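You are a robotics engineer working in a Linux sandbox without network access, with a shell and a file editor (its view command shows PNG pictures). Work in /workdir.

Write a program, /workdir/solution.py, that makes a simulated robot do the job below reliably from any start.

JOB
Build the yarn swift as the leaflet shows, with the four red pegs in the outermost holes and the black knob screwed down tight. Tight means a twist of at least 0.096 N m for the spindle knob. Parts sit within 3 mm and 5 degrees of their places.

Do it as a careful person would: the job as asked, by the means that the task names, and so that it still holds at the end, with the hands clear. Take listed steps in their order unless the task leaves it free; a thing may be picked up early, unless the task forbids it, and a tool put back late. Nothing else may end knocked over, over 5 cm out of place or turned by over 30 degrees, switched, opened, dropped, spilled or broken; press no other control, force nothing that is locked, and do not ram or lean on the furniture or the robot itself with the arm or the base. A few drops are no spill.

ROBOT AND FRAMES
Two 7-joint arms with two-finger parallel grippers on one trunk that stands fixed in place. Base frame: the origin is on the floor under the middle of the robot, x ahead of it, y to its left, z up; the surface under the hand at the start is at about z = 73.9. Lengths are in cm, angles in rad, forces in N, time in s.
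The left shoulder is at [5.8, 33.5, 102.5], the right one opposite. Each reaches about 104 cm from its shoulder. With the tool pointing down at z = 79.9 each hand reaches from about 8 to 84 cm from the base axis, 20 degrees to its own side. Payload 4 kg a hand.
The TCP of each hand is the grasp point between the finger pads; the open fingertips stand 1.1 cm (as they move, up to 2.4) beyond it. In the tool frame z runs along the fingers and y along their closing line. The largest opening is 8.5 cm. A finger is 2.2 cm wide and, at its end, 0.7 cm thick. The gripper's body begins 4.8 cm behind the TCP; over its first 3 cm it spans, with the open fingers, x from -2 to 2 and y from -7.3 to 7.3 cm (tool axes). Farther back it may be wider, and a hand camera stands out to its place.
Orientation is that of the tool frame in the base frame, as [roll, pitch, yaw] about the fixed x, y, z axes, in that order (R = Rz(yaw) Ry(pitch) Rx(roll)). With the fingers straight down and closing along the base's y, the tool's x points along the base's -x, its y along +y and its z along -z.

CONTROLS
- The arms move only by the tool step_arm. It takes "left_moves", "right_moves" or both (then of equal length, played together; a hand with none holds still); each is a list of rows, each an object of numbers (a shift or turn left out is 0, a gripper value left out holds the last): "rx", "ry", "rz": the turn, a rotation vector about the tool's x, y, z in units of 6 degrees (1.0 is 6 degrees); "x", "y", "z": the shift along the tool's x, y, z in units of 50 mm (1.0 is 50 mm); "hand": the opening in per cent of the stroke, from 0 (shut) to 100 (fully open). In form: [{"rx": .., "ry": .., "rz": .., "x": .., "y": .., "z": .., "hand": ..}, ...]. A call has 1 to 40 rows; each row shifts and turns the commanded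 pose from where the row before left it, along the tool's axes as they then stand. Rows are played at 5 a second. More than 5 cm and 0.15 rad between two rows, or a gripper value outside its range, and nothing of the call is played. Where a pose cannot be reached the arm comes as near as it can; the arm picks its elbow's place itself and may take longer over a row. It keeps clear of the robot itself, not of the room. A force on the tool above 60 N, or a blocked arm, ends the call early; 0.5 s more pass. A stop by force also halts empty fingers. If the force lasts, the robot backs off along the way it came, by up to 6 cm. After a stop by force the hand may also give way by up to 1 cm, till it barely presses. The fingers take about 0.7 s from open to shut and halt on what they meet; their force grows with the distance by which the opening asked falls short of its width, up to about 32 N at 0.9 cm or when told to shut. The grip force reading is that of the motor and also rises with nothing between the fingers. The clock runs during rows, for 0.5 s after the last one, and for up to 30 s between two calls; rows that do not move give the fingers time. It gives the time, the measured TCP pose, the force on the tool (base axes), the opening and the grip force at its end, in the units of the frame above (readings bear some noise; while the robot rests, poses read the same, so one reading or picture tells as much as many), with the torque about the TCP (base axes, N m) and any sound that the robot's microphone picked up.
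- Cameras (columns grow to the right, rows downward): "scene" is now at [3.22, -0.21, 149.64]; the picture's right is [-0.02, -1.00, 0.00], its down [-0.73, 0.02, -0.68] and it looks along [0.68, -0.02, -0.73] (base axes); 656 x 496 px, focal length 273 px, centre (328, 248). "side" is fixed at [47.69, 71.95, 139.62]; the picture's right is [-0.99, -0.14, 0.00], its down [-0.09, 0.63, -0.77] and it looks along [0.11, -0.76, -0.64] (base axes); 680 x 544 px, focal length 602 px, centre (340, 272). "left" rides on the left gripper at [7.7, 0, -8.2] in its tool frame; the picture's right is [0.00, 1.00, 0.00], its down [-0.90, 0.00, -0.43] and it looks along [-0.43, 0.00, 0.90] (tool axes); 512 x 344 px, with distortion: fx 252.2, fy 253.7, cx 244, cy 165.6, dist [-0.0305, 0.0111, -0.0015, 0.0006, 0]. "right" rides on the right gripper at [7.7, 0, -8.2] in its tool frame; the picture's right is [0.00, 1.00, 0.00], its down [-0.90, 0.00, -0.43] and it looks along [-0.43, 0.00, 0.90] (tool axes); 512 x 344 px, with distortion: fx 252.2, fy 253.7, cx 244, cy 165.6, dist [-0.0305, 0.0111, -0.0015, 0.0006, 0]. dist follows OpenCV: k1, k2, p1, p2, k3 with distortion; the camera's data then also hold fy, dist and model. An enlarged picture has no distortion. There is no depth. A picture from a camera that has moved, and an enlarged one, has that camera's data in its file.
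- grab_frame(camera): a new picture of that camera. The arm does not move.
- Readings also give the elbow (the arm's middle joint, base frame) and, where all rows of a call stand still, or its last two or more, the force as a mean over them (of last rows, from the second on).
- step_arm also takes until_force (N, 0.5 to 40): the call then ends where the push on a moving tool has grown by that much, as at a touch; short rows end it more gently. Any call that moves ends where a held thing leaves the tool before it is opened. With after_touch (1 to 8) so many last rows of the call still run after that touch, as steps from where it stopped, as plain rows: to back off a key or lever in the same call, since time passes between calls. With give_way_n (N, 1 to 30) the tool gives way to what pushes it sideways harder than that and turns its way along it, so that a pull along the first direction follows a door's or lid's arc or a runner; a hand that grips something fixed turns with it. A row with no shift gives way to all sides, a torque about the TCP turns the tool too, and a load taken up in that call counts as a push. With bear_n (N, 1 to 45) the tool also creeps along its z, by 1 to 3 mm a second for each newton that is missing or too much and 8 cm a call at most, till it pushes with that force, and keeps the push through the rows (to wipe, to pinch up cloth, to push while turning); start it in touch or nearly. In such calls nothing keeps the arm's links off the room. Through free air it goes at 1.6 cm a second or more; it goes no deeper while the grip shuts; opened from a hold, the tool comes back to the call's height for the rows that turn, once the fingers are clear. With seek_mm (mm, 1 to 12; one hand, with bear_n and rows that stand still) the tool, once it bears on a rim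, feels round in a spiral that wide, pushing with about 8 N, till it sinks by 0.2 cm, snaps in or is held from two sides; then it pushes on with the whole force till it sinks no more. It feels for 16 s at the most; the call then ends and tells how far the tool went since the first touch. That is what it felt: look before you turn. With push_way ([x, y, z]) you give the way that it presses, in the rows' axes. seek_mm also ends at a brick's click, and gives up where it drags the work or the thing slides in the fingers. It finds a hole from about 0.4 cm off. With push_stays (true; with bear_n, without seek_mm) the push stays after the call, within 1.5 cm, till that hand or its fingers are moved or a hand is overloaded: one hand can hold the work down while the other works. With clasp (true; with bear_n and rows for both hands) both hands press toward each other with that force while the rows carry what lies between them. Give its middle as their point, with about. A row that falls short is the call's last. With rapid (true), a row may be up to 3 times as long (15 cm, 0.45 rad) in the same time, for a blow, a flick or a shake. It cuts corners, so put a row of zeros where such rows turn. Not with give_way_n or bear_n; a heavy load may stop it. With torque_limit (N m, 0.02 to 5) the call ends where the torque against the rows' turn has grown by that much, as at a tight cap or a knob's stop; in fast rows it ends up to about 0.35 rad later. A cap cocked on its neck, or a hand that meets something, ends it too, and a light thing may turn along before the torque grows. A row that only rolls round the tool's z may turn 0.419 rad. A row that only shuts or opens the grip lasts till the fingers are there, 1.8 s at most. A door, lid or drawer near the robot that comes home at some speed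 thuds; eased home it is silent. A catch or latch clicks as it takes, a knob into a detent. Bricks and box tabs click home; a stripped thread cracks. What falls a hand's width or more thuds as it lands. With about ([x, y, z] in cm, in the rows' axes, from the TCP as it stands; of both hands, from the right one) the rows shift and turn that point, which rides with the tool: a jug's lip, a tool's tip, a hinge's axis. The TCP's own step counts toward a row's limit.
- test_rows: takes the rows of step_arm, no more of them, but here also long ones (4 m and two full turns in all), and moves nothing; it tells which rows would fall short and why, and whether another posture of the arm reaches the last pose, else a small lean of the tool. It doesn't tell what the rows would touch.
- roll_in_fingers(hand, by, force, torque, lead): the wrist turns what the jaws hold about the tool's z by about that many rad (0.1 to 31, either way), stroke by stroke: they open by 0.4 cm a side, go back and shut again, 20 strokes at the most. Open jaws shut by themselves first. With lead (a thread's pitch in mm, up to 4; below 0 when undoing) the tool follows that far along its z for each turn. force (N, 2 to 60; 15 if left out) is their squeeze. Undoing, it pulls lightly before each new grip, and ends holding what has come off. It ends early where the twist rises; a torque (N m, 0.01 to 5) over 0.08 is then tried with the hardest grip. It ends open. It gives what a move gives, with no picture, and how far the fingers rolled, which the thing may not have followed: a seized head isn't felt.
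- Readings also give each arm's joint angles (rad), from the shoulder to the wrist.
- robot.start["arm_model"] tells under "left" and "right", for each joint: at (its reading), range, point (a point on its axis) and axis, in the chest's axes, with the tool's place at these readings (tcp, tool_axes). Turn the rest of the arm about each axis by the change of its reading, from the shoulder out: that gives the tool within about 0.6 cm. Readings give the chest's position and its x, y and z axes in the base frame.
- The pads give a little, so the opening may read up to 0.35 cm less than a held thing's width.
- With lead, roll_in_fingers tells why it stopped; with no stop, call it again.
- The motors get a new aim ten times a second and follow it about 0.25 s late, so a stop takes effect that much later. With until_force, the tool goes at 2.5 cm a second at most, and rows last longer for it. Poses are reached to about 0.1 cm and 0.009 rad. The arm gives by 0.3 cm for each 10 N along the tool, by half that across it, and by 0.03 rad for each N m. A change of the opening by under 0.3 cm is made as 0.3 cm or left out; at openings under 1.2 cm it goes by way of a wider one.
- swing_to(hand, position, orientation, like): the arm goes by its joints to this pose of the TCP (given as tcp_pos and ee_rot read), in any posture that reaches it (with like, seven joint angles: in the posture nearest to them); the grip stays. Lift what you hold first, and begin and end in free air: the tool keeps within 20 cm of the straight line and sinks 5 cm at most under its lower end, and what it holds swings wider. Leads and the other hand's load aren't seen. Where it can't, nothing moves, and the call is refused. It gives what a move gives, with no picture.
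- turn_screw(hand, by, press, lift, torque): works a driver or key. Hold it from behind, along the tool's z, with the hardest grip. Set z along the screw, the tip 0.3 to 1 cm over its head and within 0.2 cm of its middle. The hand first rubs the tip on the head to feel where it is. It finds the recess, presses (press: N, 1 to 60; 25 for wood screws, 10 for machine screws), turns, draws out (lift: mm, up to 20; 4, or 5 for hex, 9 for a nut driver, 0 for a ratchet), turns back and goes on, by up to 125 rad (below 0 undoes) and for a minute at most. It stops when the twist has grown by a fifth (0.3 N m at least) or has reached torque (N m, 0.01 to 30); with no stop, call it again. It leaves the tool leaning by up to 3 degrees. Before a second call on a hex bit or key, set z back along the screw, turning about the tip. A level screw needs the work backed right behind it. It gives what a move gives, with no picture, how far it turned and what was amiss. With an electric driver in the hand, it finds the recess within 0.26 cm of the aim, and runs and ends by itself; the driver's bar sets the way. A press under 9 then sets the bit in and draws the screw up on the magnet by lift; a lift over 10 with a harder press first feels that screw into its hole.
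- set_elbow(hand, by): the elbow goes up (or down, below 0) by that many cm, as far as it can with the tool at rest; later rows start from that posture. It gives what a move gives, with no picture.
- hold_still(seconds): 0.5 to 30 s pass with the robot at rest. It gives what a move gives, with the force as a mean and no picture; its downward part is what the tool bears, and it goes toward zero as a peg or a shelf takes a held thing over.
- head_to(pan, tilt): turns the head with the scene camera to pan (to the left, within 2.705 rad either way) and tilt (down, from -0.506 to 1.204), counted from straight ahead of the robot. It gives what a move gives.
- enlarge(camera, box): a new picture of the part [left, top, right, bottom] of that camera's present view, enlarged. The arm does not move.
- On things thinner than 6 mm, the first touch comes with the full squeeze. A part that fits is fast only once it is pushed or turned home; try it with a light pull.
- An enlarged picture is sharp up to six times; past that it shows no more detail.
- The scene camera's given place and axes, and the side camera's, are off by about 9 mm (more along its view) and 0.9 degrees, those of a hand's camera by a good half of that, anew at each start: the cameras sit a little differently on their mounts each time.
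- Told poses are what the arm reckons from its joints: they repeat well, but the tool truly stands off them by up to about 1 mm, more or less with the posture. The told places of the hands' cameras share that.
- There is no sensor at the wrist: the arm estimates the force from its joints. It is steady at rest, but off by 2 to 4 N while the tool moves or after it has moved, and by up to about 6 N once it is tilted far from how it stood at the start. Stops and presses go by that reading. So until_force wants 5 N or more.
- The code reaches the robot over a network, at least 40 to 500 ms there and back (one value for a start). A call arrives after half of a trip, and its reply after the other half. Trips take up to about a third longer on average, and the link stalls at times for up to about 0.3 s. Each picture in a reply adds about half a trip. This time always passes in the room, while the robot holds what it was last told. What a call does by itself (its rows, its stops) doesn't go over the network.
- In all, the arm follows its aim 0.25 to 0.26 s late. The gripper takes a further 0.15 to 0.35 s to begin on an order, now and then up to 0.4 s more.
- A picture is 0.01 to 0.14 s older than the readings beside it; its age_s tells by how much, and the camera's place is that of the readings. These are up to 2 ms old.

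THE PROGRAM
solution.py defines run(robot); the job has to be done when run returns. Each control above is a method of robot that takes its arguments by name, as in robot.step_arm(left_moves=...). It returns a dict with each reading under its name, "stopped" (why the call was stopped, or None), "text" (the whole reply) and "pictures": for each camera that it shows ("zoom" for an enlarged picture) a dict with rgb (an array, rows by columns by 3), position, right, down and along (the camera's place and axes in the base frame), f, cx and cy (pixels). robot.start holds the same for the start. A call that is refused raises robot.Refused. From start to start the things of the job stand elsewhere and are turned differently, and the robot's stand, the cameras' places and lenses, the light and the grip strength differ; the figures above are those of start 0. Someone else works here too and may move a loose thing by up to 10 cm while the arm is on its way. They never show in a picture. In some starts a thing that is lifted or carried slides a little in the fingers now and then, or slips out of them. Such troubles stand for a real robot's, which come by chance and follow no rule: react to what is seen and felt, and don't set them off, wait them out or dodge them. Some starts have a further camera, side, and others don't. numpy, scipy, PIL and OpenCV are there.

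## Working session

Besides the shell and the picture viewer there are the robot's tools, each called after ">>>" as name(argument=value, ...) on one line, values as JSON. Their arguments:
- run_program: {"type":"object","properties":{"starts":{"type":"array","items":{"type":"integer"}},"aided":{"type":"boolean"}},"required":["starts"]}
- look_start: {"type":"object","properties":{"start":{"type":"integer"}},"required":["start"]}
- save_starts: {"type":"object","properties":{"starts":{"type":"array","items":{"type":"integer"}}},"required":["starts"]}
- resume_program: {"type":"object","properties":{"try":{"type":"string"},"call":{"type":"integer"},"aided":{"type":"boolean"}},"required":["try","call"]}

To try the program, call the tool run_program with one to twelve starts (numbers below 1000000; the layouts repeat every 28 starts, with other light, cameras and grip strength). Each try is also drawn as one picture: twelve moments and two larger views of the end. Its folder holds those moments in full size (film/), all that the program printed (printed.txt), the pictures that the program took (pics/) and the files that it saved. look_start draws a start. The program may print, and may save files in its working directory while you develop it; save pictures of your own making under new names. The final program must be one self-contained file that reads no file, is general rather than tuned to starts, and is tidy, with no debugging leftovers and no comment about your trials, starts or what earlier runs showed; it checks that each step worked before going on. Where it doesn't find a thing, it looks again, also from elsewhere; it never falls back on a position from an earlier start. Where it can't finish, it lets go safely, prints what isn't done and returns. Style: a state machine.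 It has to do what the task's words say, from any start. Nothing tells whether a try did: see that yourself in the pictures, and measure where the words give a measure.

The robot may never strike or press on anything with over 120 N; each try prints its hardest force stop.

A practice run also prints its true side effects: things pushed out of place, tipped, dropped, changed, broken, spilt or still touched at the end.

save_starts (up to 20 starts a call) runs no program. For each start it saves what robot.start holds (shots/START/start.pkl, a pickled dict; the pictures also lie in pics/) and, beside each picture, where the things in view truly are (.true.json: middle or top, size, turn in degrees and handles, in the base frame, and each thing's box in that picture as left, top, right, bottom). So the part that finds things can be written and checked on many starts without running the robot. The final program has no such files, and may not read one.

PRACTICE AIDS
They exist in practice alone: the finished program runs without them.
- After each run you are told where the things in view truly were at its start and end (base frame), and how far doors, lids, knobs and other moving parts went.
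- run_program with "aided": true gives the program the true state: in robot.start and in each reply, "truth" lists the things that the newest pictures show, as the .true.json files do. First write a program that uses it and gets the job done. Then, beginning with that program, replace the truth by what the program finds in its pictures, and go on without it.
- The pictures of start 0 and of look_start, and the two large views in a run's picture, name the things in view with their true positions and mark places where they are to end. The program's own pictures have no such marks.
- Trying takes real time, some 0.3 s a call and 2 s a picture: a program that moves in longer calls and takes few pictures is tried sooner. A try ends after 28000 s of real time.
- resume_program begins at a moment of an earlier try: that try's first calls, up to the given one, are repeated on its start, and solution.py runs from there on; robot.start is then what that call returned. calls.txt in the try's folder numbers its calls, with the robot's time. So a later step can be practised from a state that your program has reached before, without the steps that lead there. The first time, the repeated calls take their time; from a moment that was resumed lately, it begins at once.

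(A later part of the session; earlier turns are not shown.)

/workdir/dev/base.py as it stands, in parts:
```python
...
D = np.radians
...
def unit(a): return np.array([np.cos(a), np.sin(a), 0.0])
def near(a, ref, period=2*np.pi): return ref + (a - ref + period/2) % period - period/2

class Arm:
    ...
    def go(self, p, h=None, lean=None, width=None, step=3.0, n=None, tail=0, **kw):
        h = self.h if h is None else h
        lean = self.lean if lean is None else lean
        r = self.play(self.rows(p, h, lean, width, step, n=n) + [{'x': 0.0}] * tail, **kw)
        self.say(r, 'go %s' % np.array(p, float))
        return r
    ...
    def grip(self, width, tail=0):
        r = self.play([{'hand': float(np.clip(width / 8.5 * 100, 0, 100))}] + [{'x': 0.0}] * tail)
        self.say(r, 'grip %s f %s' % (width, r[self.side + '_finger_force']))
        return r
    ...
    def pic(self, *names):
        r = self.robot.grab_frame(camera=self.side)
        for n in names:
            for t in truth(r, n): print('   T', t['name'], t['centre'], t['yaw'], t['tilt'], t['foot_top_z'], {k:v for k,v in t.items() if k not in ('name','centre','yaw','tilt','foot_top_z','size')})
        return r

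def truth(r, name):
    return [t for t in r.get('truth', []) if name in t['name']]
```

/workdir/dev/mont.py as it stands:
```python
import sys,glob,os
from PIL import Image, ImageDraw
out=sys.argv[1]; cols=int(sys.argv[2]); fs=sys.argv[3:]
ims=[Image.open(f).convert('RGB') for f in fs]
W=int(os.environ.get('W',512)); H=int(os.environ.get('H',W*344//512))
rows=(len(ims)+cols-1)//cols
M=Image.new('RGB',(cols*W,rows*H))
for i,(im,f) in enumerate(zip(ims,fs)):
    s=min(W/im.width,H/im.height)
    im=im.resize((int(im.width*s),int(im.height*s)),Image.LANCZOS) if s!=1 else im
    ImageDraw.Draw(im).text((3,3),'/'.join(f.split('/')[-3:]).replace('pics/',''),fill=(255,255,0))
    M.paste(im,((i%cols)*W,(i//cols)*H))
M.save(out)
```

View /workdir/dev/m.png

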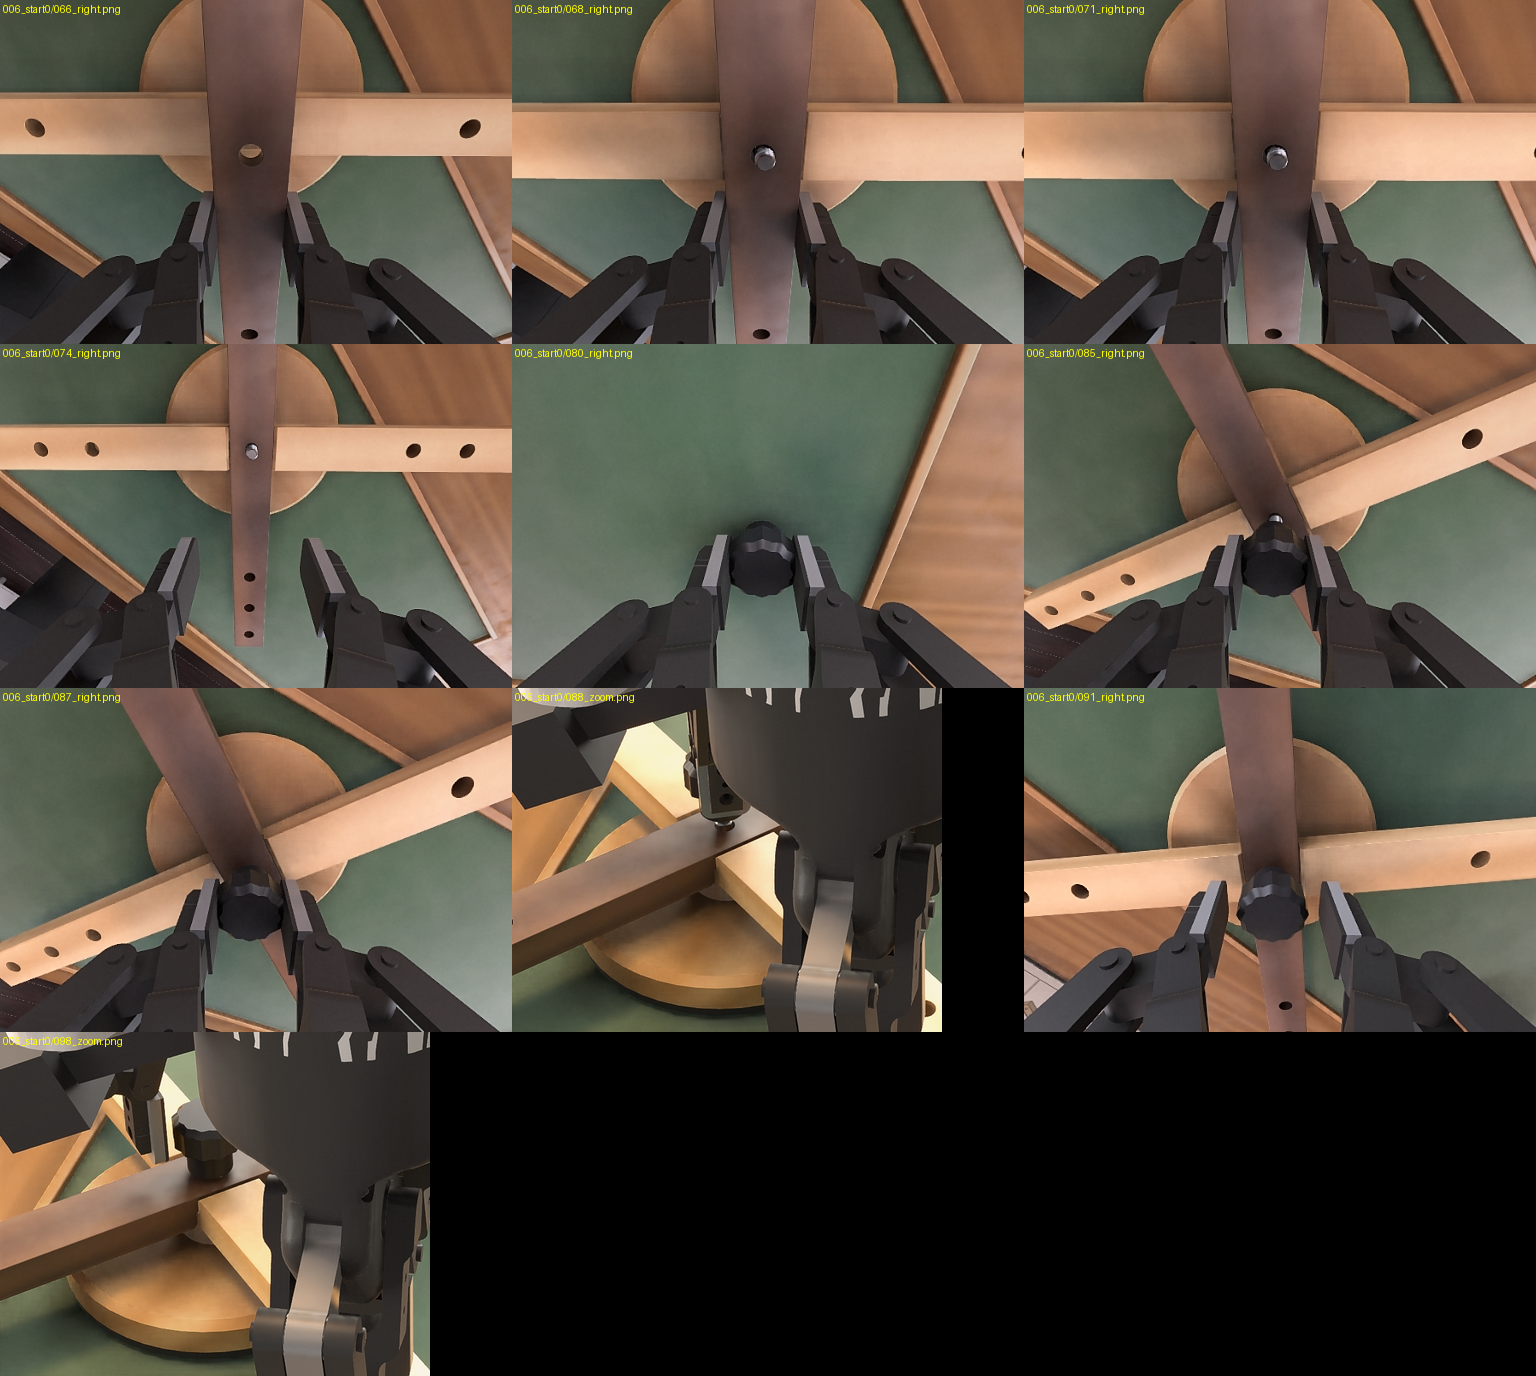

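```bash
cd /workdir; cat > dev/pic.py <<'EOF'
import json,numpy as np,cv2
from PIL import Image
np.set_printoptions(precision=3, suppress=True, linewidth=200)
def load(path):
    path=path.replace('.png','')
    d=json.load(open(path+'.json'))
    d={k:(np.array(v) if isinstance(v,list) else v) for k,v in d.items()}
    d['rgb']=np.array(Image.open(path+'.png').convert('RGB'))
    return d
def back(d,uv,z):
    uv=np.array(uv,float).reshape(-1,1,2)
    K=np.array([[d['f'],0,d['cx']],[0,d.get('fy',d['f']),d['cy']],[0,0,1]])
    n=cv2.undistortPoints(uv,K,np.array(d.get('dist',np.zeros(5)),float)).reshape(-1,2)
    r=n[:,:1]*d['right']+n[:,1:]*d['down']+d['along']
    return d['position']+r*((z-d['position'][2])/r[:,2:])
EOF
python3 - <<'EOF'
import sys; sys.path.insert(0,'dev')
from pic import *
d=load('runs/006_start0/pics/074_right')
P=back(d,[[251.5,103],[249.5,233],[249.5,264],[248.8,290],[413,106],[467,106.5],[92,105],[41,104.5],[249,302]],80.03)
print(P); print(np.linalg.norm(P-P[0],axis=1))
import glob,json
for s in range(20):
    T={}
    for f in sorted(glob.glob(f'shots/{s}/pics/*.true.json')):
        for t in json.load(open(f))['things']: T[(t['name'],tuple(t['centre']))]=t
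    T=list(T.values()); foot=[t for t in T if 'foot' in t['name']][0]
    a=np.radians(foot['yaw']+90); u=np.array([np.cos(a),np.sin(a)]); v=np.array([-u[1],u[0]])
    c=np.array(foot['centre'][:2])-6*u
    sc=[t for t in T if 'pale' in t['name']][0]['size'][0]/42
    print(s,'scale %.3f'%sc,'half %.1f %.1f'%(15.75*sc,41*sc),' '.join('%s(%.1f %.1f)'%(t['name'].split()[0][:4]+t['name'].split()[1][:4],(t['centre'][:2]-c)@u,(t['centre'][:2]-c)@v) for t in T if any(k in t['name'] for k in('pale','dark','collar','knob','leaflet'))))
EOF
```

```text
[[ 67.999  -1.159  80.03 ]
 [ 59.723  -9.46   80.03 ]
 [ 57.015 -12.243  80.03 ]
 [ 54.346 -14.88   80.03 ]
 [ 76.145  -9.469  80.03 ]
 [ 78.941 -12.267  80.03 ]
 [ 59.703   6.895  80.03 ]
 [ 57.047   9.595  80.03 ]
 [ 53.025 -16.265  80.03 ]]
[ 0.    11.722 15.605 19.357 11.637 15.592 11.562 15.349 21.271]
0 scale 1.002 half 15.8 41.1 bearcoll(2.4 -28.9) paleswif(-12.8 12.0) darkswif(-5.9 -18.6) spinknob(0.4 -34.1)
1 scale 1.010 half 15.9 41.4 bearcoll(6.3 -22.4) paleswif(-11.2 19.3) darkswif(-5.9 -18.8) spinknob(3.1 -33.4)
2 scale 1.021 half 16.1 41.9 bearcoll(6.8 -26.2) paleswif(-12.1 13.5) darkswif(-6.1 -18.9) spinknob(3.1 -35.4)
3 scale 1.017 half 16.0 41.7 bearcoll(0.8 -26.0) paleswif(-12.1 18.9) darkswif(-5.9 -19.0) spinknob(10.1 -26.0)
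4 scale 0.983 half 15.5 40.3 bearcoll(3.5 -22.7) paleswif(-11.6 18.5) darkswif(-6.0 -18.2) spinknob(-0.8 -35.2)
5 scale 1.031 half 16.2 42.3 bearcoll(-0.4 -22.9) paleswif(-12.2 19.3) darkswif(-6.3 -19.1) spinknob(2.8 -37.1)
6 scale 1.012 half 15.9 41.5 bearcoll(8.9 -24.2) paleswif(-12.1 18.8) darkswif(-5.9 -18.8) spinknob(9.2 -30.3)
7 scale 0.986 half 15.5 40.4 bearcoll(5.4 -24.1) paleswif(-12.4 15.2) darkswif(-5.8 -18.4) spinknob(4.1 -42.6)
8 scale 0.971 half 15.3 39.8 bearcoll(9.5 -27.4) paleswif(-11.5 18.1) darkswif(-5.9 -18.0) spinknob(5.2 -32.8)
9 scale 1.010 half 15.9 41.4 bearcoll(3.1 -31.1) paleswif(-11.9 19.0) darkswif(-6.1 -18.6) spinknob(1.6 -25.1)
10 scale 0.976 half 15.4 40.0 bearcoll(4.3 -35.9) paleswif(-11.5 18.3) darkswif(-5.9 -18.1) spinknob(10.1 -31.1)
11 scale 0.981 half 15.5 40.2 bearcoll(5.4 -23.7) paleswif(-11.9 18.2) darkswif(-5.7 -18.3) spinknob(10.0 -38.6)
12 scale 1.005 half 15.8 41.2 bearcoll(1.7 -31.7) paleswif(-12.1 18.6) darkswif(-5.8 -18.7) spinknob(-1.0 -25.2)
13 scale 1.038 half 16.4 42.6 bearcoll(1.6 -31.2) paleswif(-12.3 19.3) darkswif(-6.2 -19.3) spinknob(7.3 -27.2)
14 scale 1.007 half 15.9 41.3 bearcoll(5.6 -23.2) paleswif(-12.0 18.7) darkswif(-5.9 -18.8) spinknob(8.7 -34.3)
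15 scale 0.995 half 15.7 40.8 bearcoll(9.8 -29.5) paleswif(-11.8 18.6) darkswif(-6.0 -18.5) spinknob(-0.2 -35.5)
16 scale 1.043 half 16.4 42.8 bearcoll(0.5 -35.1) paleswif(-12.4 19.4) darkswif(-6.2 -19.3) spinknob(8.6 -23.5)
17 scale 0.983 half 15.5 40.3 bearcoll(0.4 -25.8) paleswif(-11.7 18.4) darkswif(-6.0 -18.2) spinknob(-0.2 -35.5)
18 scale 1.002 half 15.8 41.1 bearcoll(7.9 -22.5) paleswif(-12.1 18.6) darkswif(-5.9 -18.7) spinknob(9.9 -29.8)
19 scale 1.029 half 16.2 42.2 bearcoll(9.6 -34.0) paleswif(-12.3 19.1) darkswif(-5.9 -19.2) spinknob(-11.0 -22.6)
```

```bash
cd /workdir; cat >> dev/base.py <<'EOF'

def proj(d, P):
    q = np.atleast_2d(P) - d['position']
    z = q @ d['along']
    return np.c_[q @ d['right'] / z * d['f'] + d['cx'], q @ d['down'] / z * d.get('fy', d['f']) + d['cy']]
def back(d, uv, z):
    uv = np.atleast_2d(uv)
    r = (uv[:, :1] - d['cx']) / d['f'] * d['right'] + (uv[:, 1:] - d['cy']) / d.get('fy', d['f']) * d['down'] + d['along']
    return d['position'] + r * ((z - d['position'][2]) / r[:, 2:])
def hole(robot, A, P):
    d = robot.grab_frame(camera=A.side)['pictures'][A.side]
    u, v = proj(d, P)[0]
    z = robot.enlarge(camera=A.side, box=[int(u - 45), int(v - 30), int(u + 45), int(v + 30)])['pictures']['zoom']
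    g = cv2.GaussianBlur(z['rgb'][..., 0], (0, 0), 1.5)
    u, v = proj(z, P)[0]
    best = None
    for th in range(30, 200, 10):
        n, lab, st, c = cv2.connectedComponentsWithStats((g < th).astype(np.uint8))
        for i in range(1, n):
            x, y, w, h, a = st[i]
            if 40 < w < 130 and 40 < h < 130 and a > 0.72 * w * h and np.hypot(c[i][0] - u, c[i][1] - v) < 120:
                best = c[i], w, h, th
        if best and th > best[3] + 20: break
    print('hole', best)
    return back(z, best[0], P[2])[0]
EOF
cat > dev/e4.py <<'EOF'
def run(robot):
    s = robot.hold_still(seconds=0.5)
    L = Arm(robot, 'left', s); R = Arm(robot, 'right', s)
    foot = np.array([67.4, -1.4, 80.03]); mat = 74.5
    R.z(92)
    R.go([50, -25, 98], D(150))
    H = foot + 19.2 * unit(D(130))
    est = []
    for h in (D(90), D(270)):
        g = H + unit(h) * 5
        L.go([g[0], g[1], 87], h)
        est.append(hole(robot, L, H))
    print(est); H = np.mean(est, axis=0); print(H, np.linalg.norm(H - foot))
    L.z(92)
    L.go([68.2, 27.3, 90], D(174), width=3.5)
    L.z(81.5, step=1.5)
    L.grip(0); g = L.p - [68.2, 27.3, 74.7]
    L.pic()
    L.z(93)
    L.go([H[0], H[1], 93], D(174))
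    L.z(80.03 + g[2] + 0.3, step=1)
    L.go(L.cp + (H + g - L.p) * [1, 1, 0])
    L.pic('peg', 'pale')
    robot.enlarge(camera='left', box=[190,120,300,200])
    robot.enlarge(camera='side', box=[280,270,400,370])
    for dz in (0.3, 0.8, 1.3, 1.7):
        L.z(80.03 + g[2] - dz, step=0.2, until_force=6)
        L.pic('peg', 'pale', 'foot')
        robot.enlarge(camera='side', box=[280,270,400,370])
    L.grip(3.5)
    L.z(95)
    L.pic('peg', 'pale', 'foot')
    robot.enlarge(camera='side', box=[280,270,400,370])
EOF
cat dev/base.py dev/e4.py > solution.py
```

```text
(no output)
```

>>> resume_program(try="runs/006_start0", call=78, aided=true)

```text
start 0: the program ran to its end; ended at 345 s after 37 calls; force stops 0; side effects: none; picture: runs/007_start0/film.png
truly, at the start (base frame, cm): swift foot middle [67.4, -1.4, 78.0], turned -96.0 degrees; bearing collar middle [60.8, -29.8, 75.3], turned -61.0 degrees; pale swift arm middle [50.0, 12.5, 75.4], turned 82.0 degrees; dark swift arm middle [53.6, -18.7, 75.4], turned -96.0 degrees; red swift peg middle [68.8, 33.0, 79.0], turned -96.0 degrees; red swift peg middle [74.5, 32.5, 79.0], turned -96.0 degrees; red swift peg middle [68.2, 27.3, 79.0], turned -96.0 degrees; red swift peg middle [73.9, 26.8, 79.0], turned -96.0 degrees; spindle knob middle [58.3, -34.7, 75.9], turned -104.0 degrees; green project tray middle [61.4, -0.8, 74.9], turned -96.0 degrees
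truly, at the end (base frame, cm): swift foot middle [67.4, -1.4, 78.0], turned -104.0 degrees; bearing collar middle [67.5, -1.4, 77.6], turned -20.0 degrees; pale swift arm middle [67.5, -1.4, 79.2], turned 131.0 degrees; dark swift arm middle [67.5, -1.4, 79.2], turned 42.0 degrees; red swift peg middle [68.8, 33.1, 79.0], turned -96.0 degrees; red swift peg middle [74.5, 32.5, 79.0], turned -96.0 degrees; red swift peg middle [56.7, 13.6, 83.6], turned -6.0 degrees; red swift peg middle [73.9, 26.8, 79.0], turned -96.0 degrees; spindle knob middle [67.4, -1.4, 81.6], turned 138.0 degrees; green project tray middle [61.4, -0.8, 74.9], turned -96.0 degrees
] {}
   T red swift peg [74.5, 32.5, 79.0] -96.0 0 [74.7, 83.3] {}
   T red swift peg [55.0, 13.3, 84.0] -96.0 0 [79.7, 88.3] {}
   T red swift peg [73.9, 26.8, 79.0] -96.0 0 [74.7, 83.3] {}
   T pale swift arm [67.4, -1.4, 79.2] 130.0 0 [78.3, 80.1] {}
   T swift foot [67.4, -1.4, 78.0] -104.0 0 [74.5, 81.5] {}
l go [55.   13.38 86.03] got [55.06 13.27 86.02] rot(deg) [ 0.1   0.1  -0.02] w 1.77 F [-1.2  1.8  0.3] T [-0.28 -0.23  0.01] q7 -0.3 t 337.6  
   T red swift peg [68.8, 33.1, 79.0] -96.0 0 [74.7, 83.3] {}
   T red swift peg [74.5, 32.5, 79.0] -96.0 0 [74.7, 83.3] {}
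   T red swift peg [55.0, 13.3, 83.5] -96.0 1 [79.2, 87.8] {}
   T red swift peg [73.9, 26.8, 79.0] -96.0 0 [74.7, 83.3] {}
   T pale swift arm [67.4, -1.4, 79.2] 130.0 0 [78.3, 80.1] {}
   T swift foot [67.4, -1.4, 78.0] -104.0 0 [74.5, 81.5] {}
l go [55.   13.38 85.53] got [55.03 13.26 85.5 ] rot(deg) [ 0.1   0.1  -0.02] w 1.77 F [-2.   0.7 -1.7] T [ 0.05 -0.37 -0.1 ] q7 -0.3 t 339.2  
   T red swift peg [68.8, 33.1, 79.0] -96.0 0 [74.7, 83.3] {}
   T red swift peg [74.5, 32.5, 79.0] -96.0 0 [74.7, 83.3] {}
   T red swift peg [55.0, 13.3, 83.0] -96.0 0 [78.7, 87.3] {}
   T red swift peg [73.9, 26.8, 79.0] -96.0 0 [74.7, 83.3] {}
   T pale swift arm [67.4, -1.3, 79.2] 130.0 0 [78.2, 80.2] {}
   T swift foot [67.4, -1.4, 78.0] -104.0 0 [74.5, 81.5] {}
l go [55.   13.38 85.13] got [55.04 13.26 85.14] rot(deg) [ 0.1   0.1  -0.02] w 1.77 F [-1.6  0.6 -0.4] T [ 0.   -0.3  -0.14] q7 -0.3 t 340.9  
   T red swift peg [68.8, 33.1, 79.0] -96.0 0 [74.7, 83.3] {}
   T red swift peg [74.5, 32.5, 79.0] -96.0 0 [74.7, 83.3] {}
   T red swift peg [55.0, 13.3, 82.6] -96.0 0 [78.3, 86.9] {}
   T red swift peg [73.9, 26.8, 79.0] -96.0 0 [74.7, 83.3] {}
   T pale swift arm [67.4, -1.3, 79.2] 130.0 2 [77.8, 80.7] {}
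   T swift foot [67.4, -1.4, 78.0] -104.0 0 [74.5, 81.5] {}
l grip 3.5 f 0.1 got [55.04 13.26 85.06] rot(deg) [0.1 0.1 0.1] w 3.56 F [-1.5  0.9 -0.2] T [-0.05 -0.22 -0.21] q7 -0.3 t 342.7  
l go [55.   13.38 95.  ] got [55.   13.28 95.  ] rot(deg) [0.1 0.1 0.1] w 3.56 F [-0.7  0.9 -0.8] T [-0.15 -0.17  0.01] q7 -0.295 t 344.2  
   T red swift peg [68.8, 33.1, 79.0] -96.0 0 [74.7, 83.3] {}
   T red swift peg [74.5, 32.5, 79.0] -96.0 0 [74.7, 83.3] {}
   T red swift peg [56.7, 13.6, 83.6] -6.0 26 [79.2, 88.0] {}
   T red swift peg [73.9, 26.8, 79.0] -96.0 0 [74.7, 83.3] {}
   T pale swift arm [67.5, -1.4, 79.2] 131.0 0 [78.3, 80.1] {}
   T swift foot [67.4, -1.4, 78.0] -104.0 0 [74.5, 81.5] {}
```

```bash
cd /workdir; head -n 20 runs/007_start0/printed.txt | grep -v 'T red' | cut -c1-200; tail -n 25 runs/007_start0/calls.txt | head -12;  python3 dev/mont.py dev/m.png 3 $(ls runs/007_start0/pics/*zoom.png | tail -n 9)
```

```text
r go [67.43 -1.36 92.  ] got [67.45 -1.43 91.99] rot(deg) [-0.05 -0.14  0.  ] w 4.53 F [-1.1 -0.8  0. ] T [-0.07 -0.14  0.17] q7 -1.431 t 308.5  
r go [ 50. -25.  98.] got [ 49.8  -24.96  97.98] rot(deg) [ 0.2  -0.18 -0.08] w 4.53 F [ 0.2  0.5 -0.8] T [-0.03  0.27 -0.05] q7 -0.672 t 311.2  
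l go [55.06 18.31 87.  ] got [55.06 18.31 86.95] rot(deg) [ 0.23  0.21 -0.3 ] w 4.99 F [-1.7  1.4  1.3] T [-0.26 -0.17  0.01] q7 0.99 t 314.2  
hole (array([272.26, 154.48]), np.int32(104), np.int32(106), 190)
l go [55.06  8.31 87.  ] got [55.09  8.33 87.07] rot(deg) [ 0.11 -0.02  0.18] w 4.99 F [-0.8  0.2 -0.2] T [-0.05 -0.2  -0.15] q7 -1.829 t 319.9  
hole (array([276.6 , 154.98]), np.int32(106), np.int32(109), 190)
[array([54.96, 13.07, 80.03]), array([55.22, 13.52, 80.03])]
[55.09 13.29 80.03] 19.167144282489847
l go [55.06  8.31 92.  ] got [55.    8.3  92.03] rot(deg) [ 0.11 -0.03 -0.1 ] w 4.99 F [-2.5  0.5 -0.8] T [-0.07 -0.31  0.01] q7 -1.845 t 321.3  
l go [68.2 27.3 90. ] got [68.17 27.24 89.98] rot(deg) [ 0.05  0.23 -0.19] w 3.47 F [-2.7 -0.2 -0.9] T [-0.18 -0.34 -0.04] q7 0.005 t 324.4  
l go [68.2 27.3 81.5] got [68.16 27.26 81.47] rot(deg) [0.1 0.1 0.1] w 3.47 F [-0.6 -0.7 -0.8] T [ 0.05 -0.07 -0.14] q7 -0.002 t 326.2  
l grip 0 f 31.4 got [68.16 27.25 81.5 ] rot(deg) [ 0.1   0.1  -0.02] w 1.77 F [-1.2 -0.4 -1. ] T [-0.02 -0.16 -0.13] q7 -0.002 t 327.7  
l go [68.2 27.3 93. ] got [68.16 27.29 92.98] rot(deg) [ 0.11  0.22 -0.02] w 1.77 F [-1.5  0.5 -0.8] T [-0.21 -0.16 -0.14] q7 0.003 t 329.3  
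l go [55.09 13.29 93.  ] got [55.12 13.22 93.02] rot(deg) [ 0.2  -0.02  0.1 ] w 1.77 F [-0.4 -0.5 -0.2] T [-0.03 -0.09 -0.07] q7 -0.298 t 331.4  
l go [55.09 13.29 87.13] got [55.14 13.16 87.07] rot(deg) [ 0.1   0.1  -0.02] w 1.77 F [-2.   0.8 -1.3] T [ 0.04 -0.35  0.06] q7 -0.3 t 333.2  
l go [55.   13.38 87.13] got [55.04 13.28 87.11] rot(deg) [0.1 0.1 0.1] w 1.77 F [-2.7  0.1 -1.5] T [ 0.13 -0.41 -0.01] q7 -0.298 t 334.0  
91 327.7 s step_arm
92 327.8 s grab_frame
93 329.3 s step_arm
94 331.4 s step_arm
95 333.2 s step_arm
96 334.0 s step_arm
97 334.1 s grab_frame
98 334.4 s enlarge
99 334.6 s enlarge
100 335.9 s step_arm
101 336.0 s grab_frame
102 336.3 s enlarge
```

View /workdir/dev/m.png

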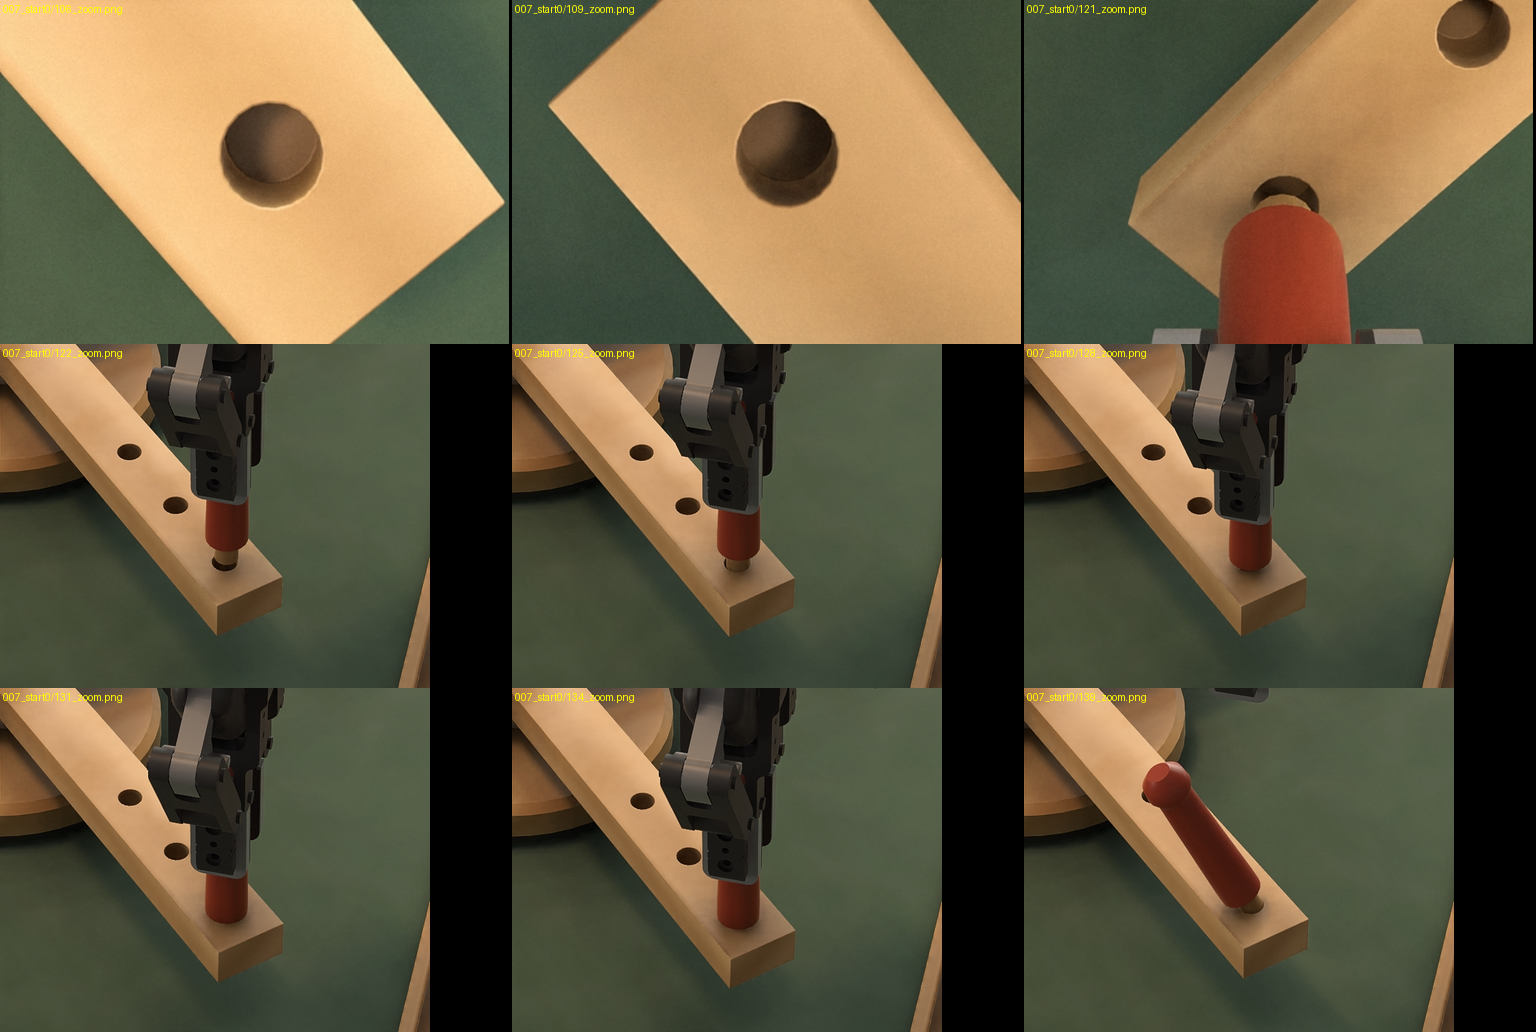

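```bash
cd /workdir; cat > dev/e5.py <<'EOF'
def run(robot):
    s = robot.hold_still(seconds=0.5)
    L = Arm(robot, 'left', s); R = Arm(robot, 'right', s)
    foot = np.array([67.4, -1.4, 80.03]); mat = 74.5
    # move the whole swift by its knob
    R.grip(0)
    R.z(R.cp[2] + 0.6, step=0.3)
    R.go(R.cp + [-7, 8, 0], step=0.7)
    R.pic('foot', 'pale')
    R.z(R.cp[2] - 1.2, step=0.2, until_force=10)
    R.grip(5)
    R.z(92)
    r = R.pic('foot', 'pale', 'dark')
    foot[:2] = truth(r, 'foot')[0]['centre'][:2]
    a0 = D(truth(r, 'pale')[0]['yaw'])
    R.go([50, -25, 98], D(150))
    pegs = [[68.2, 27.3], [68.8, 33.05], [73.9, 26.8], [74.5, 32.5]]
    for k, (peg, depth) in enumerate(zip(pegs, (1.1, 0.8, 1.35, 0.6))):
        H = foot + 19.17 * unit(a0 + D((-90, 180, 90, 0)[k]))
        est = []
        L.z(96)
        psi = np.arctan2(*(H - L.sh)[1::-1])
        for h in (psi + D(90), psi + D(270)):
            g = H + unit(h) * 3
            L.go([g[0], g[1], 92], h, D(0)) if k > 1 else None
            if k <= 1:
                break
            est.append(hole(robot, L, H))
        if k <= 1:
            g = H + unit(psi + np.pi) * 5
            L.go([g[0], g[1], 92], psi + np.pi, D(-22))
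            e = hole(robot, L, H)
            # camera offset found in the earlier try, in heading axes
            H = e + unit(psi + np.pi) * 0.225 - unit(psi + 1.5 * np.pi) * 0.13
        else:
            H = np.mean(est, axis=0)
        print('H', H, np.linalg.norm(H - foot))
        L.z(96)
        L.go([peg[0], peg[1], 94], D(174), D(-22), width=3.6)
        L.z(81.3, step=2)
        L.grip(0); g = L.p - [peg[0], peg[1], 74.7]
        L.z(97)
        if k == 0: robot.enlarge(camera='left', box=[150,130,350,310])
        L.go([H[0], H[1], 97], psi + np.pi)
        g = Rot.from_euler('z', psi + np.pi - D(174)).apply(g)
        L.go(H + g + [0, 0, 0.4], step=1.5)
        L.go(L.cp + (H + g - L.p) * [1, 1, 0])
        robot.enlarge(camera='left', box=[150,130,350,310])
        L.z(80.03 + g[2] - depth, step=0.3)
        def rep():
            r = robot.grab_frame(camera='scene')
            for t in r['truth']:
                if 'arm' in t['name'] or 'peg' in t['name'] and np.linalg.norm(np.array(t['centre'][:2]) - H[:2]) < 5: print('    ', t['name'], t['centre'], t['yaw'], t['tilt'], t['foot_top_z'])
            return r
        rep()
        L.grip(4.5)
        rep()
        L.z(L.cp[2] + 5, step=1)
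        r = rep()
        a0 = near(D(truth(r, 'pale')[0]['yaw']), a0, np.pi)
    L.z(100)
    L.go([45, 35, 100], D(180), 0)
    robot.enlarge(camera='side', box=[150,200,480,460])
EOF
cat dev/base.py dev/e5.py > solution.py
```

```text
(no output)
```

>>> resume_program(try="runs/006_start0", call=78, aided=true)

```text
start 0: the program ran to its end; ended at 440 s after 96 calls; force stops 0; side effects: wj peg4 on the floor; picture: runs/008_start0/film.png
truly, at the start (base frame, cm): swift foot middle [67.4, -1.4, 78.0], turned -96.0 degrees; bearing collar middle [60.8, -29.8, 75.3], turned -61.0 degrees; pale swift arm middle [50.0, 12.5, 75.4], turned 82.0 degrees; dark swift arm middle [53.6, -18.7, 75.4], turned -96.0 degrees; red swift peg middle [68.8, 33.0, 79.0], turned -96.0 degrees; red swift peg middle [74.5, 32.5, 79.0], turned -96.0 degrees; red swift peg middle [68.2, 27.3, 79.0], turned -96.0 degrees; red swift peg middle [73.9, 26.8, 79.0], turned -96.0 degrees; spindle knob middle [58.3, -34.7, 75.9], turned -104.0 degrees; green project tray middle [61.4, -0.8, 74.9], turned -96.0 degrees
truly, at the end (base frame, cm): swift foot middle [60.5, 6.7, 78.0], turned -105.0 degrees; bearing collar middle [60.5, 6.7, 77.6], turned -21.0 degrees; pale swift arm middle [60.6, 6.7, 79.2], turned 117.0 degrees; dark swift arm middle [60.6, 6.6, 79.2], turned 27.0 degrees; red swift peg middle [74.2, -5.4, 75.4], turned -171.0 degrees; red swift peg middle [57.2, 27.0, 75.4], turned -143.0 degrees; red swift peg middle [64.6, 24.4, 75.4], turned 74.0 degrees; red swift peg middle [39.9, 18.4, 0.8], turned 157.0 degrees; spindle knob middle [60.5, 6.7, 81.6], turned 139.0 degrees; green project tray middle [61.4, -0.8, 74.9], turned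 -96.0 degrees
T [-0.2  -0.29 -0.1 ] q7 -1.517 t 415.8  
hole (array([271.27, 166.9 ]), np.int32(74), np.int32(75), 190)
H [51.82 23.7  80.03] 19.087457668550954
l go [51.19 20.84 96.  ] got [50.99 20.96 96.21] rot(deg) [-0.18  0.    0.07] w 4.5 F [-1.9  1.9 -1.3] T [-0.36 -0.33  0.02] q7 -1.525 t 417.2  
l go [74.5 32.5 94. ] got [74.33 32.67 94.18] rot(deg) [-0.08  0.01  0.24] w 3.69 F [-2.1  0.4  0.8] T [-0.01 -0.33 -0.15] q7 0.045 t 420.2  
l go [74.5 32.5 81.3] got [74.32 32.66 81.41] rot(deg) [-0.07  0.12  0.18] w 3.69 F [-3.5 -0.3  0.2] T [-0.02 -0.54 -0.15] q7 0.016 t 422.3  
l grip 0 f 31.7 got [74.3  32.63 81.43] rot(deg) [-0.18  0.13  0.14] w 1.77 F [-3.1 -0.5  0.1] T [-0.11 -0.5  -0.19] q7 0.016 t 423.7  
l go [74.5 32.5 97. ] got [74.32 32.67 97.15] rot(deg) [-0.06  0.24  0.18] w 1.77 F [-2.   1.2 -1.5] T [-0.09 -0.51 -0.32] q7 0.044 t 425.5  
l go [51.82 23.7  97.  ] got [51.58 23.77 97.17] rot(deg) [-0.04 -0.11  0.05] w 1.77 F [-3.2 -0.2 -1.6] T [ 0.02 -0.6  -0.25] q7 -0.094 t 428.0  
l go [51.64 23.85 87.16] got [51.48 23.97 87.37] rot(deg) [ 0.02 -0.01  0.06] w 1.77 F [-3.7  0.1 -0.2] T [-0.1  -0.59 -0.19] q7 -0.188 t 430.0  
l go [51.8  23.73 87.16] got [51.64 23.85 87.38] rot(deg) [ 0.02 -0.01  0.12] w 1.77 F [-2.5  0.1 -0.5] T [ 0.08 -0.47 -0.18] q7 -0.192 t 430.9  
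l go [51.8  23.73 86.16] got [51.69 23.83 86.38] rot(deg) [ 0.02 -0.01  0.06] w 1.77 F [-2.6 -0.8 -0.7] T [ 0.07 -0.42 -0.18] q7 -0.199 t 432.6  
     pale swift arm [60.6, 6.7, 79.2] 117.0 0 [78.3, 80.1]
     dark swift arm [60.6, 6.6, 79.2] 28.0 0 [78.3, 80.0]
     red swift peg [51.9, 23.8, 84.0] -102.0 1 [79.6, 88.3]
l grip 4.5 f 0.0 got [51.69 23.85 86.4 ] rot(deg) [ 0.02 -0.01  0.12] w 4.5 F [-2.6 -0.8 -0.5] T [ 0.1  -0.4  -0.18] q7 -0.199 t 434.0  ['heard: thud']
     pale swift arm [60.6, 6.7, 79.2] 117.0 0 [78.3, 80.1]
     dark swift arm [60.6, 6.6, 79.2] 27.0 0 [78.3, 80.0]
     red swift peg [55.6, 25.6, 75.7] 37.0 85 [74.4, 77.0]
l go [51.8  23.73 91.16] got [51.65 23.87 91.4 ] rot(deg) [ 0.02 -0.01  0.12] w 4.5 F [-3.1  0.8  0. ] T [-0.08 -0.58 -0.18] q7 -0.148 t 435.9  
     pale swift arm [60.6, 6.7, 79.2] 117.0 0 [78.3, 80.1]
     dark swift arm [60.6, 6.6, 79.2] 27.0 0 [78.3, 80.0]
l go [ 51.8   23.73 100.  ] got [ 51.62  23.86 100.12] rot(deg) [ 0.02 -0.01  0.12] w 4.5 F [-2.6  0.7 -1.2] T [-0.07 -0.54 -0.2 ] q7 -0.065 t 438.1  
l go [ 45.  35. 100.] got [ 44.75  35.13 100.11] rot(deg) [-0.26  0.11  0.29] w 4.5 F [-2.9 -0.3  0.1] T [ 0.   -0.5  -0.05] q7 0.021 t 439.8
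```

```bash
cd /workdir; grep -n -E '^     |thud|^H|grip 4.5|T swift|^r ' runs/008_start0/printed.txt | head -70 | cut -c1-170;  python3 dev/mont.py dev/m.png 3 $(ls runs/008_start0/pics/*zoom.png | tail -n 12 | sed -n '1,3p;5p;8p;11p')
```

```text
1:r grip 0 f 31.7 got [67.43 -1.36 84.03] rot(deg) [ 0.05 -0.08 -0.  ] w 3.04 F [-0.1  0.5  0.2] T [-0.14 -0.26  0.13] q7 -1.417 t 308.5  
2:r go [67.43 -1.36 84.63] got [67.33 -1.42 84.09] rot(deg) [-0.05  0.08  0.11] w 3.04 F [  0.1   0.8 -10.5] T [-0.22 -0.19  0.07] q7 -1.417 t 309.5  
3:r go [60.43  6.64 84.63] got [60.47  6.75 84.13] rot(deg) [-0.02  0.03  0.11] w 3.04 F [  2.   -0.5 -11.8] T [0.14 0.37 0.08] q7 -1.56 t 313.4  
4:   T swift foot [60.5, 6.7, 78.1] -104.0 0 [74.6, 81.6] {}
6:r go [60.43  6.64 83.43] got [60.51  6.69 84.05] rot(deg) [ 0.05 -0.08 -0.  ] w 3.04 F [-2.6 -3.2  4.8] T [-0.06  0.48  0.03] q7 -1.559 t 315.6  
7:r grip 5 f 0.0 got [60.52  6.7  84.07] rot(deg) [ 0.05 -0.08 -0.  ] w 5.05 F [ 1.7 -0.1 -1. ] T [0.03 0.01 0.17] q7 -1.559 t 317.3  
8:r go [60.43  6.64 92.  ] got [60.5   6.65 92.  ] rot(deg) [ 0.05 -0.08 -0.  ] w 5.05 F [-1.1  0.2 -0.2] T [-0.07 -0.25  0.17] q7 -1.573 t 318.5  
9:   T swift foot [60.5, 6.7, 78.0] -104.0 0 [74.5, 81.5] {}
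12:r go [ 50. -25.  98.] got [ 49.95 -24.95  97.96] rot(deg) [ 0.28 -0.16 -0.19] w 5.05 F [ 0.6  0.7 -1.5] T [-0.18 -0.07  0.11] q7 -0.663 t 321.8  
16:H [74.99 18.96 80.03] 18.9793367155431
26:     pale swift arm [60.5, 6.7, 79.2] 130.0 0 [78.3, 80.0]
27:     dark swift arm [60.4, 6.6, 79.2] 40.0 0 [78.3, 80.0]
28:     red swift peg [75.0, 18.9, 83.2] -102.0 0 [78.9, 87.5]
29:l grip 4.5 f 0.1 got [75.05 18.92 85.55] rot(deg) [-0.03  0.    0.02] w 4.56 F [-2.8  0.7 -0.8] T [-0.02 -0.49 -0.15] q7 -0.086 t 344.2  
30:     pale swift arm [60.5, 6.7, 79.2] 130.0 0 [78.3, 80.1]
31:     dark swift arm [60.4, 6.6, 79.2] 40.0 1 [77.9, 80.5]
32:     red swift peg [75.1, 19.0, 82.7] -102.0 1 [78.4, 87.0]
34:     pale swift arm [60.5, 6.7, 79.2] 130.0 0 [78.3, 80.1]
35:     dark swift arm [60.4, 6.6, 79.2] 40.0 1 [77.9, 80.5]
36:     red swift peg [75.1, 19.0, 82.7] -102.0 1 [78.4, 87.0]
40:H [72.67 -7.93 80.03] 19.02644856107414
50:     pale swift arm [60.5, 6.7, 79.2] 130.0 0 [78.3, 80.1]
51:     dark swift arm [60.4, 6.7, 79.2] 40.0 0 [78.2, 80.1]
52:     red swift peg [72.7, -7.9, 83.6] -121.0 1 [79.3, 87.9]
53:l grip 4.5 f 0.1 got [72.72 -7.84 86.02] rot(deg) [-0.1  -0.21  0.15] w 4.43 F [-3.4  0.3 -1.8] T [-0.04 -0.53 -0.2 ] q7 -0.086 t 369.5  
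54:     pale swift arm [60.5, 6.6, 79.2] 124.0 0 [78.3, 80.1]
55:     dark swift arm [60.5, 6.6, 79.2] 34.0 1 [77.8, 80.6]
56:     red swift peg [74.3, -5.4, 75.4] -169.0 90 [74.2, 76.6]
58:     pale swift arm [60.5, 6.6, 79.2] 124.0 0 [78.3, 80.1]
59:     dark swift arm [60.5, 6.6, 79.2] 34.0 0 [78.3, 80.0]
60:     red swift peg [74.2, -5.4, 75.4] -171.0 90 [74.2, 76.6]
66:H [44.69 -4.08 80.03] 19.13524896840128
76:     pale swift arm [60.5, 6.6, 79.2] 124.0 0 [78.3, 80.1]
77:     dark swift arm [60.5, 6.7, 79.2] 34.0 3 [77.1, 81.4]
78:     red swift peg [44.7, -4.0, 83.2] -134.0 1 [78.8, 87.5]
79:l grip 4.5 f 0.0 got [44.63 -3.85 85.57] rot(deg) [-0.02  0.02  0.13] w 4.5 F [-1.7  0.2  0.7] T [-0.1  -0.34 -0.13] q7 -0.236 t 404.1  
80:     pale swift arm [60.6, 6.7, 79.2] 117.0 0 [78.3, 80.1]
81:     dark swift arm [60.6, 6.6, 79.2] 27.0 2 [77.7, 80.8]
82:     red swift peg [43.6, -1.7, 83.6] -156.0 7 [79.2, 88.0]
83:l go [44.77 -3.91 90.38] got [44.63 -3.8  90.63] rot(deg) [-0.06  0.06  0.11] w 4.5 F [-4.5 -0.2  0.3] T [ 0.01 -0.77 -0.12] q7 -0.195 t 406.0  ['heard: thud, thud']
84:     pale swift arm [60.6, 6.7, 79.2] 117.0 0 [78.3, 80.0]
85:     dark swift arm [60.6, 6.6, 79.2] 28.0 0 [78.3, 80.0]
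91:H [51.82 23.7  80.03] 19.087457668550954
101:     pale swift arm [60.6, 6.7, 79.2] 117.0 0 [78.3, 80.1]
102:     dark swift arm [60.6, 6.6, 79.2] 28.0 0 [78.3, 80.0]
103:     red swift peg [51.9, 23.8, 84.0] -102.0 1 [79.6, 88.3]
104:l grip 4.5 f 0.0 got [51.69 23.85 86.4 ] rot(deg) [ 0.02 -0.01  0.12] w 4.5 F [-2.6 -0.8 -0.5] T [ 0.1  -0.4  -0.18] q7 -0.199 t 434.0  ['heard: thud']
105:     pale swift arm [60.6, 6.7, 79.2] 117.0 0 [78.3, 80.1]
106:     dark swift arm [60.6, 6.6, 79.2] 27.0 0 [78.3, 80.0]
107:     red swift peg [55.6, 25.6, 75.7] 37.0 85 [74.4, 77.0]
109:     pale swift arm [60.6, 6.7, 79.2] 117.0 0 [78.3, 80.1]
110:     dark swift arm [60.6, 6.6, 79.2] 27.0 0 [78.3, 80.0]
```

View /workdir/dev/m.png

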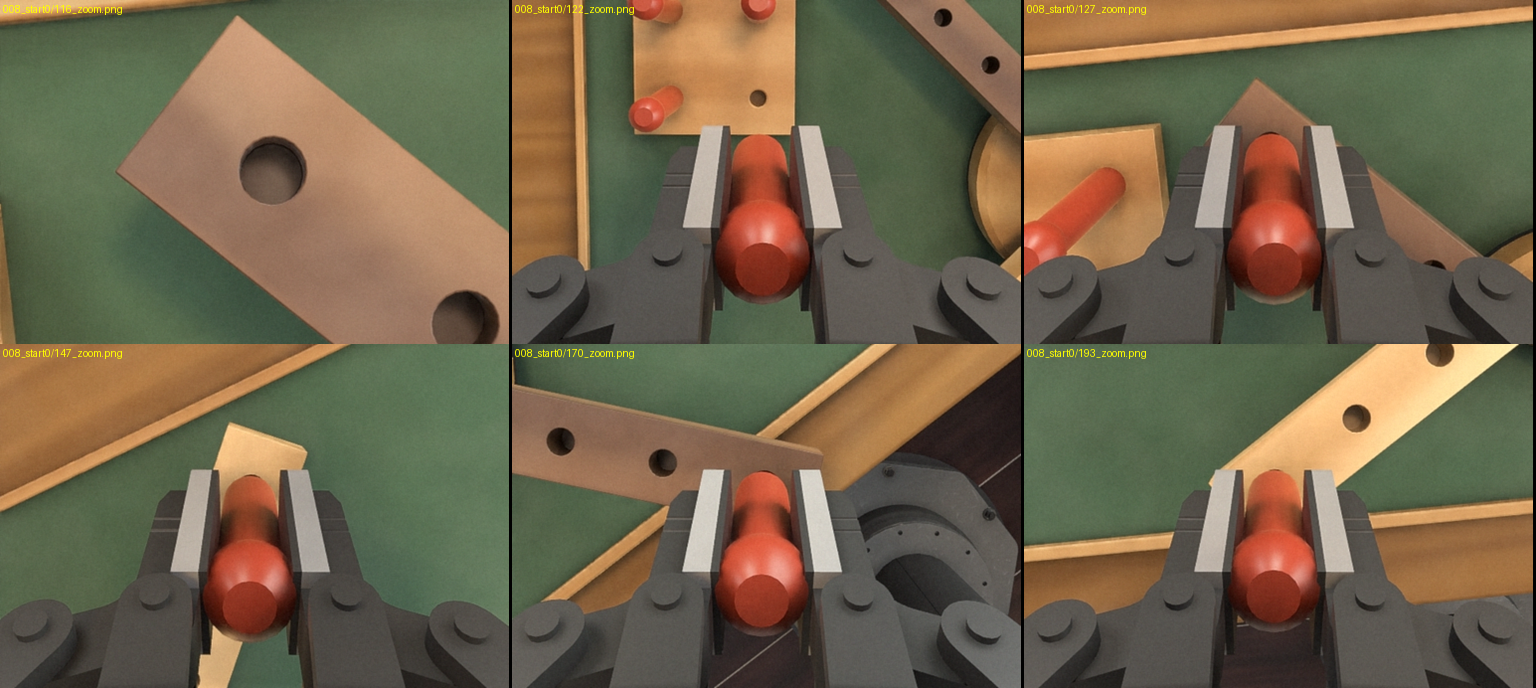

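```bash
cd /workdir; cat > dev/e6.py <<'EOF'
def run(robot):
    s = robot.hold_still(seconds=0.5)
    L = Arm(robot, 'left', s); R = Arm(robot, 'right', s)
    L.say = lambda r, tag: print(tag, L.p, L.w, L.F, 'thud' in r['text']) if 'grip' in tag else None
    pegs = [[68.2, 27.3], [68.8, 33.05], [73.9, 26.8], [74.5, 32.5]]
    def rep(peg):
        r = robot.grab_frame(camera='left')
        ok = False
        for t in r['truth']:
            if 'peg' in t['name'] and np.linalg.norm(np.array(t['centre'][:2]) - peg[:2]) < 3:
                print('    ', t['name'], t['centre'], t['yaw'], t['tilt'], t['foot_top_z']); ok = t['tilt'] < 6
        return ok
    trials = [(81.3, -22, 0.3), (81.3, -22, 0.55), (81.3, -22, 0.8), (79.5, -22, 0.55), (79.5, -22, 0.8), (79.5, 0, 0.55), (79.5, 0, 0.8), (81.3, 0, 0.55), (81.3, 0, 0.8)]
    k = 0
    L.go([60, 27, 96], D(174), 0)
    for z, lean, up in trials:
        peg = pegs[k]
        print('trial', z, lean, up)
        L.go([peg[0], peg[1], 88], D(174), D(lean), width=3.6)
        L.z(z, step=2)
        L.grip(0)
        L.z(z + up, step=0.3)
        rep(peg)
        L.grip(4.2)
        ok = rep(peg)
        L.z(88)
        if not ok:
            k += 1
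            if k > 3: break
EOF
cat dev/base.py dev/e6.py > solution.py
```

```text
(no output)
```

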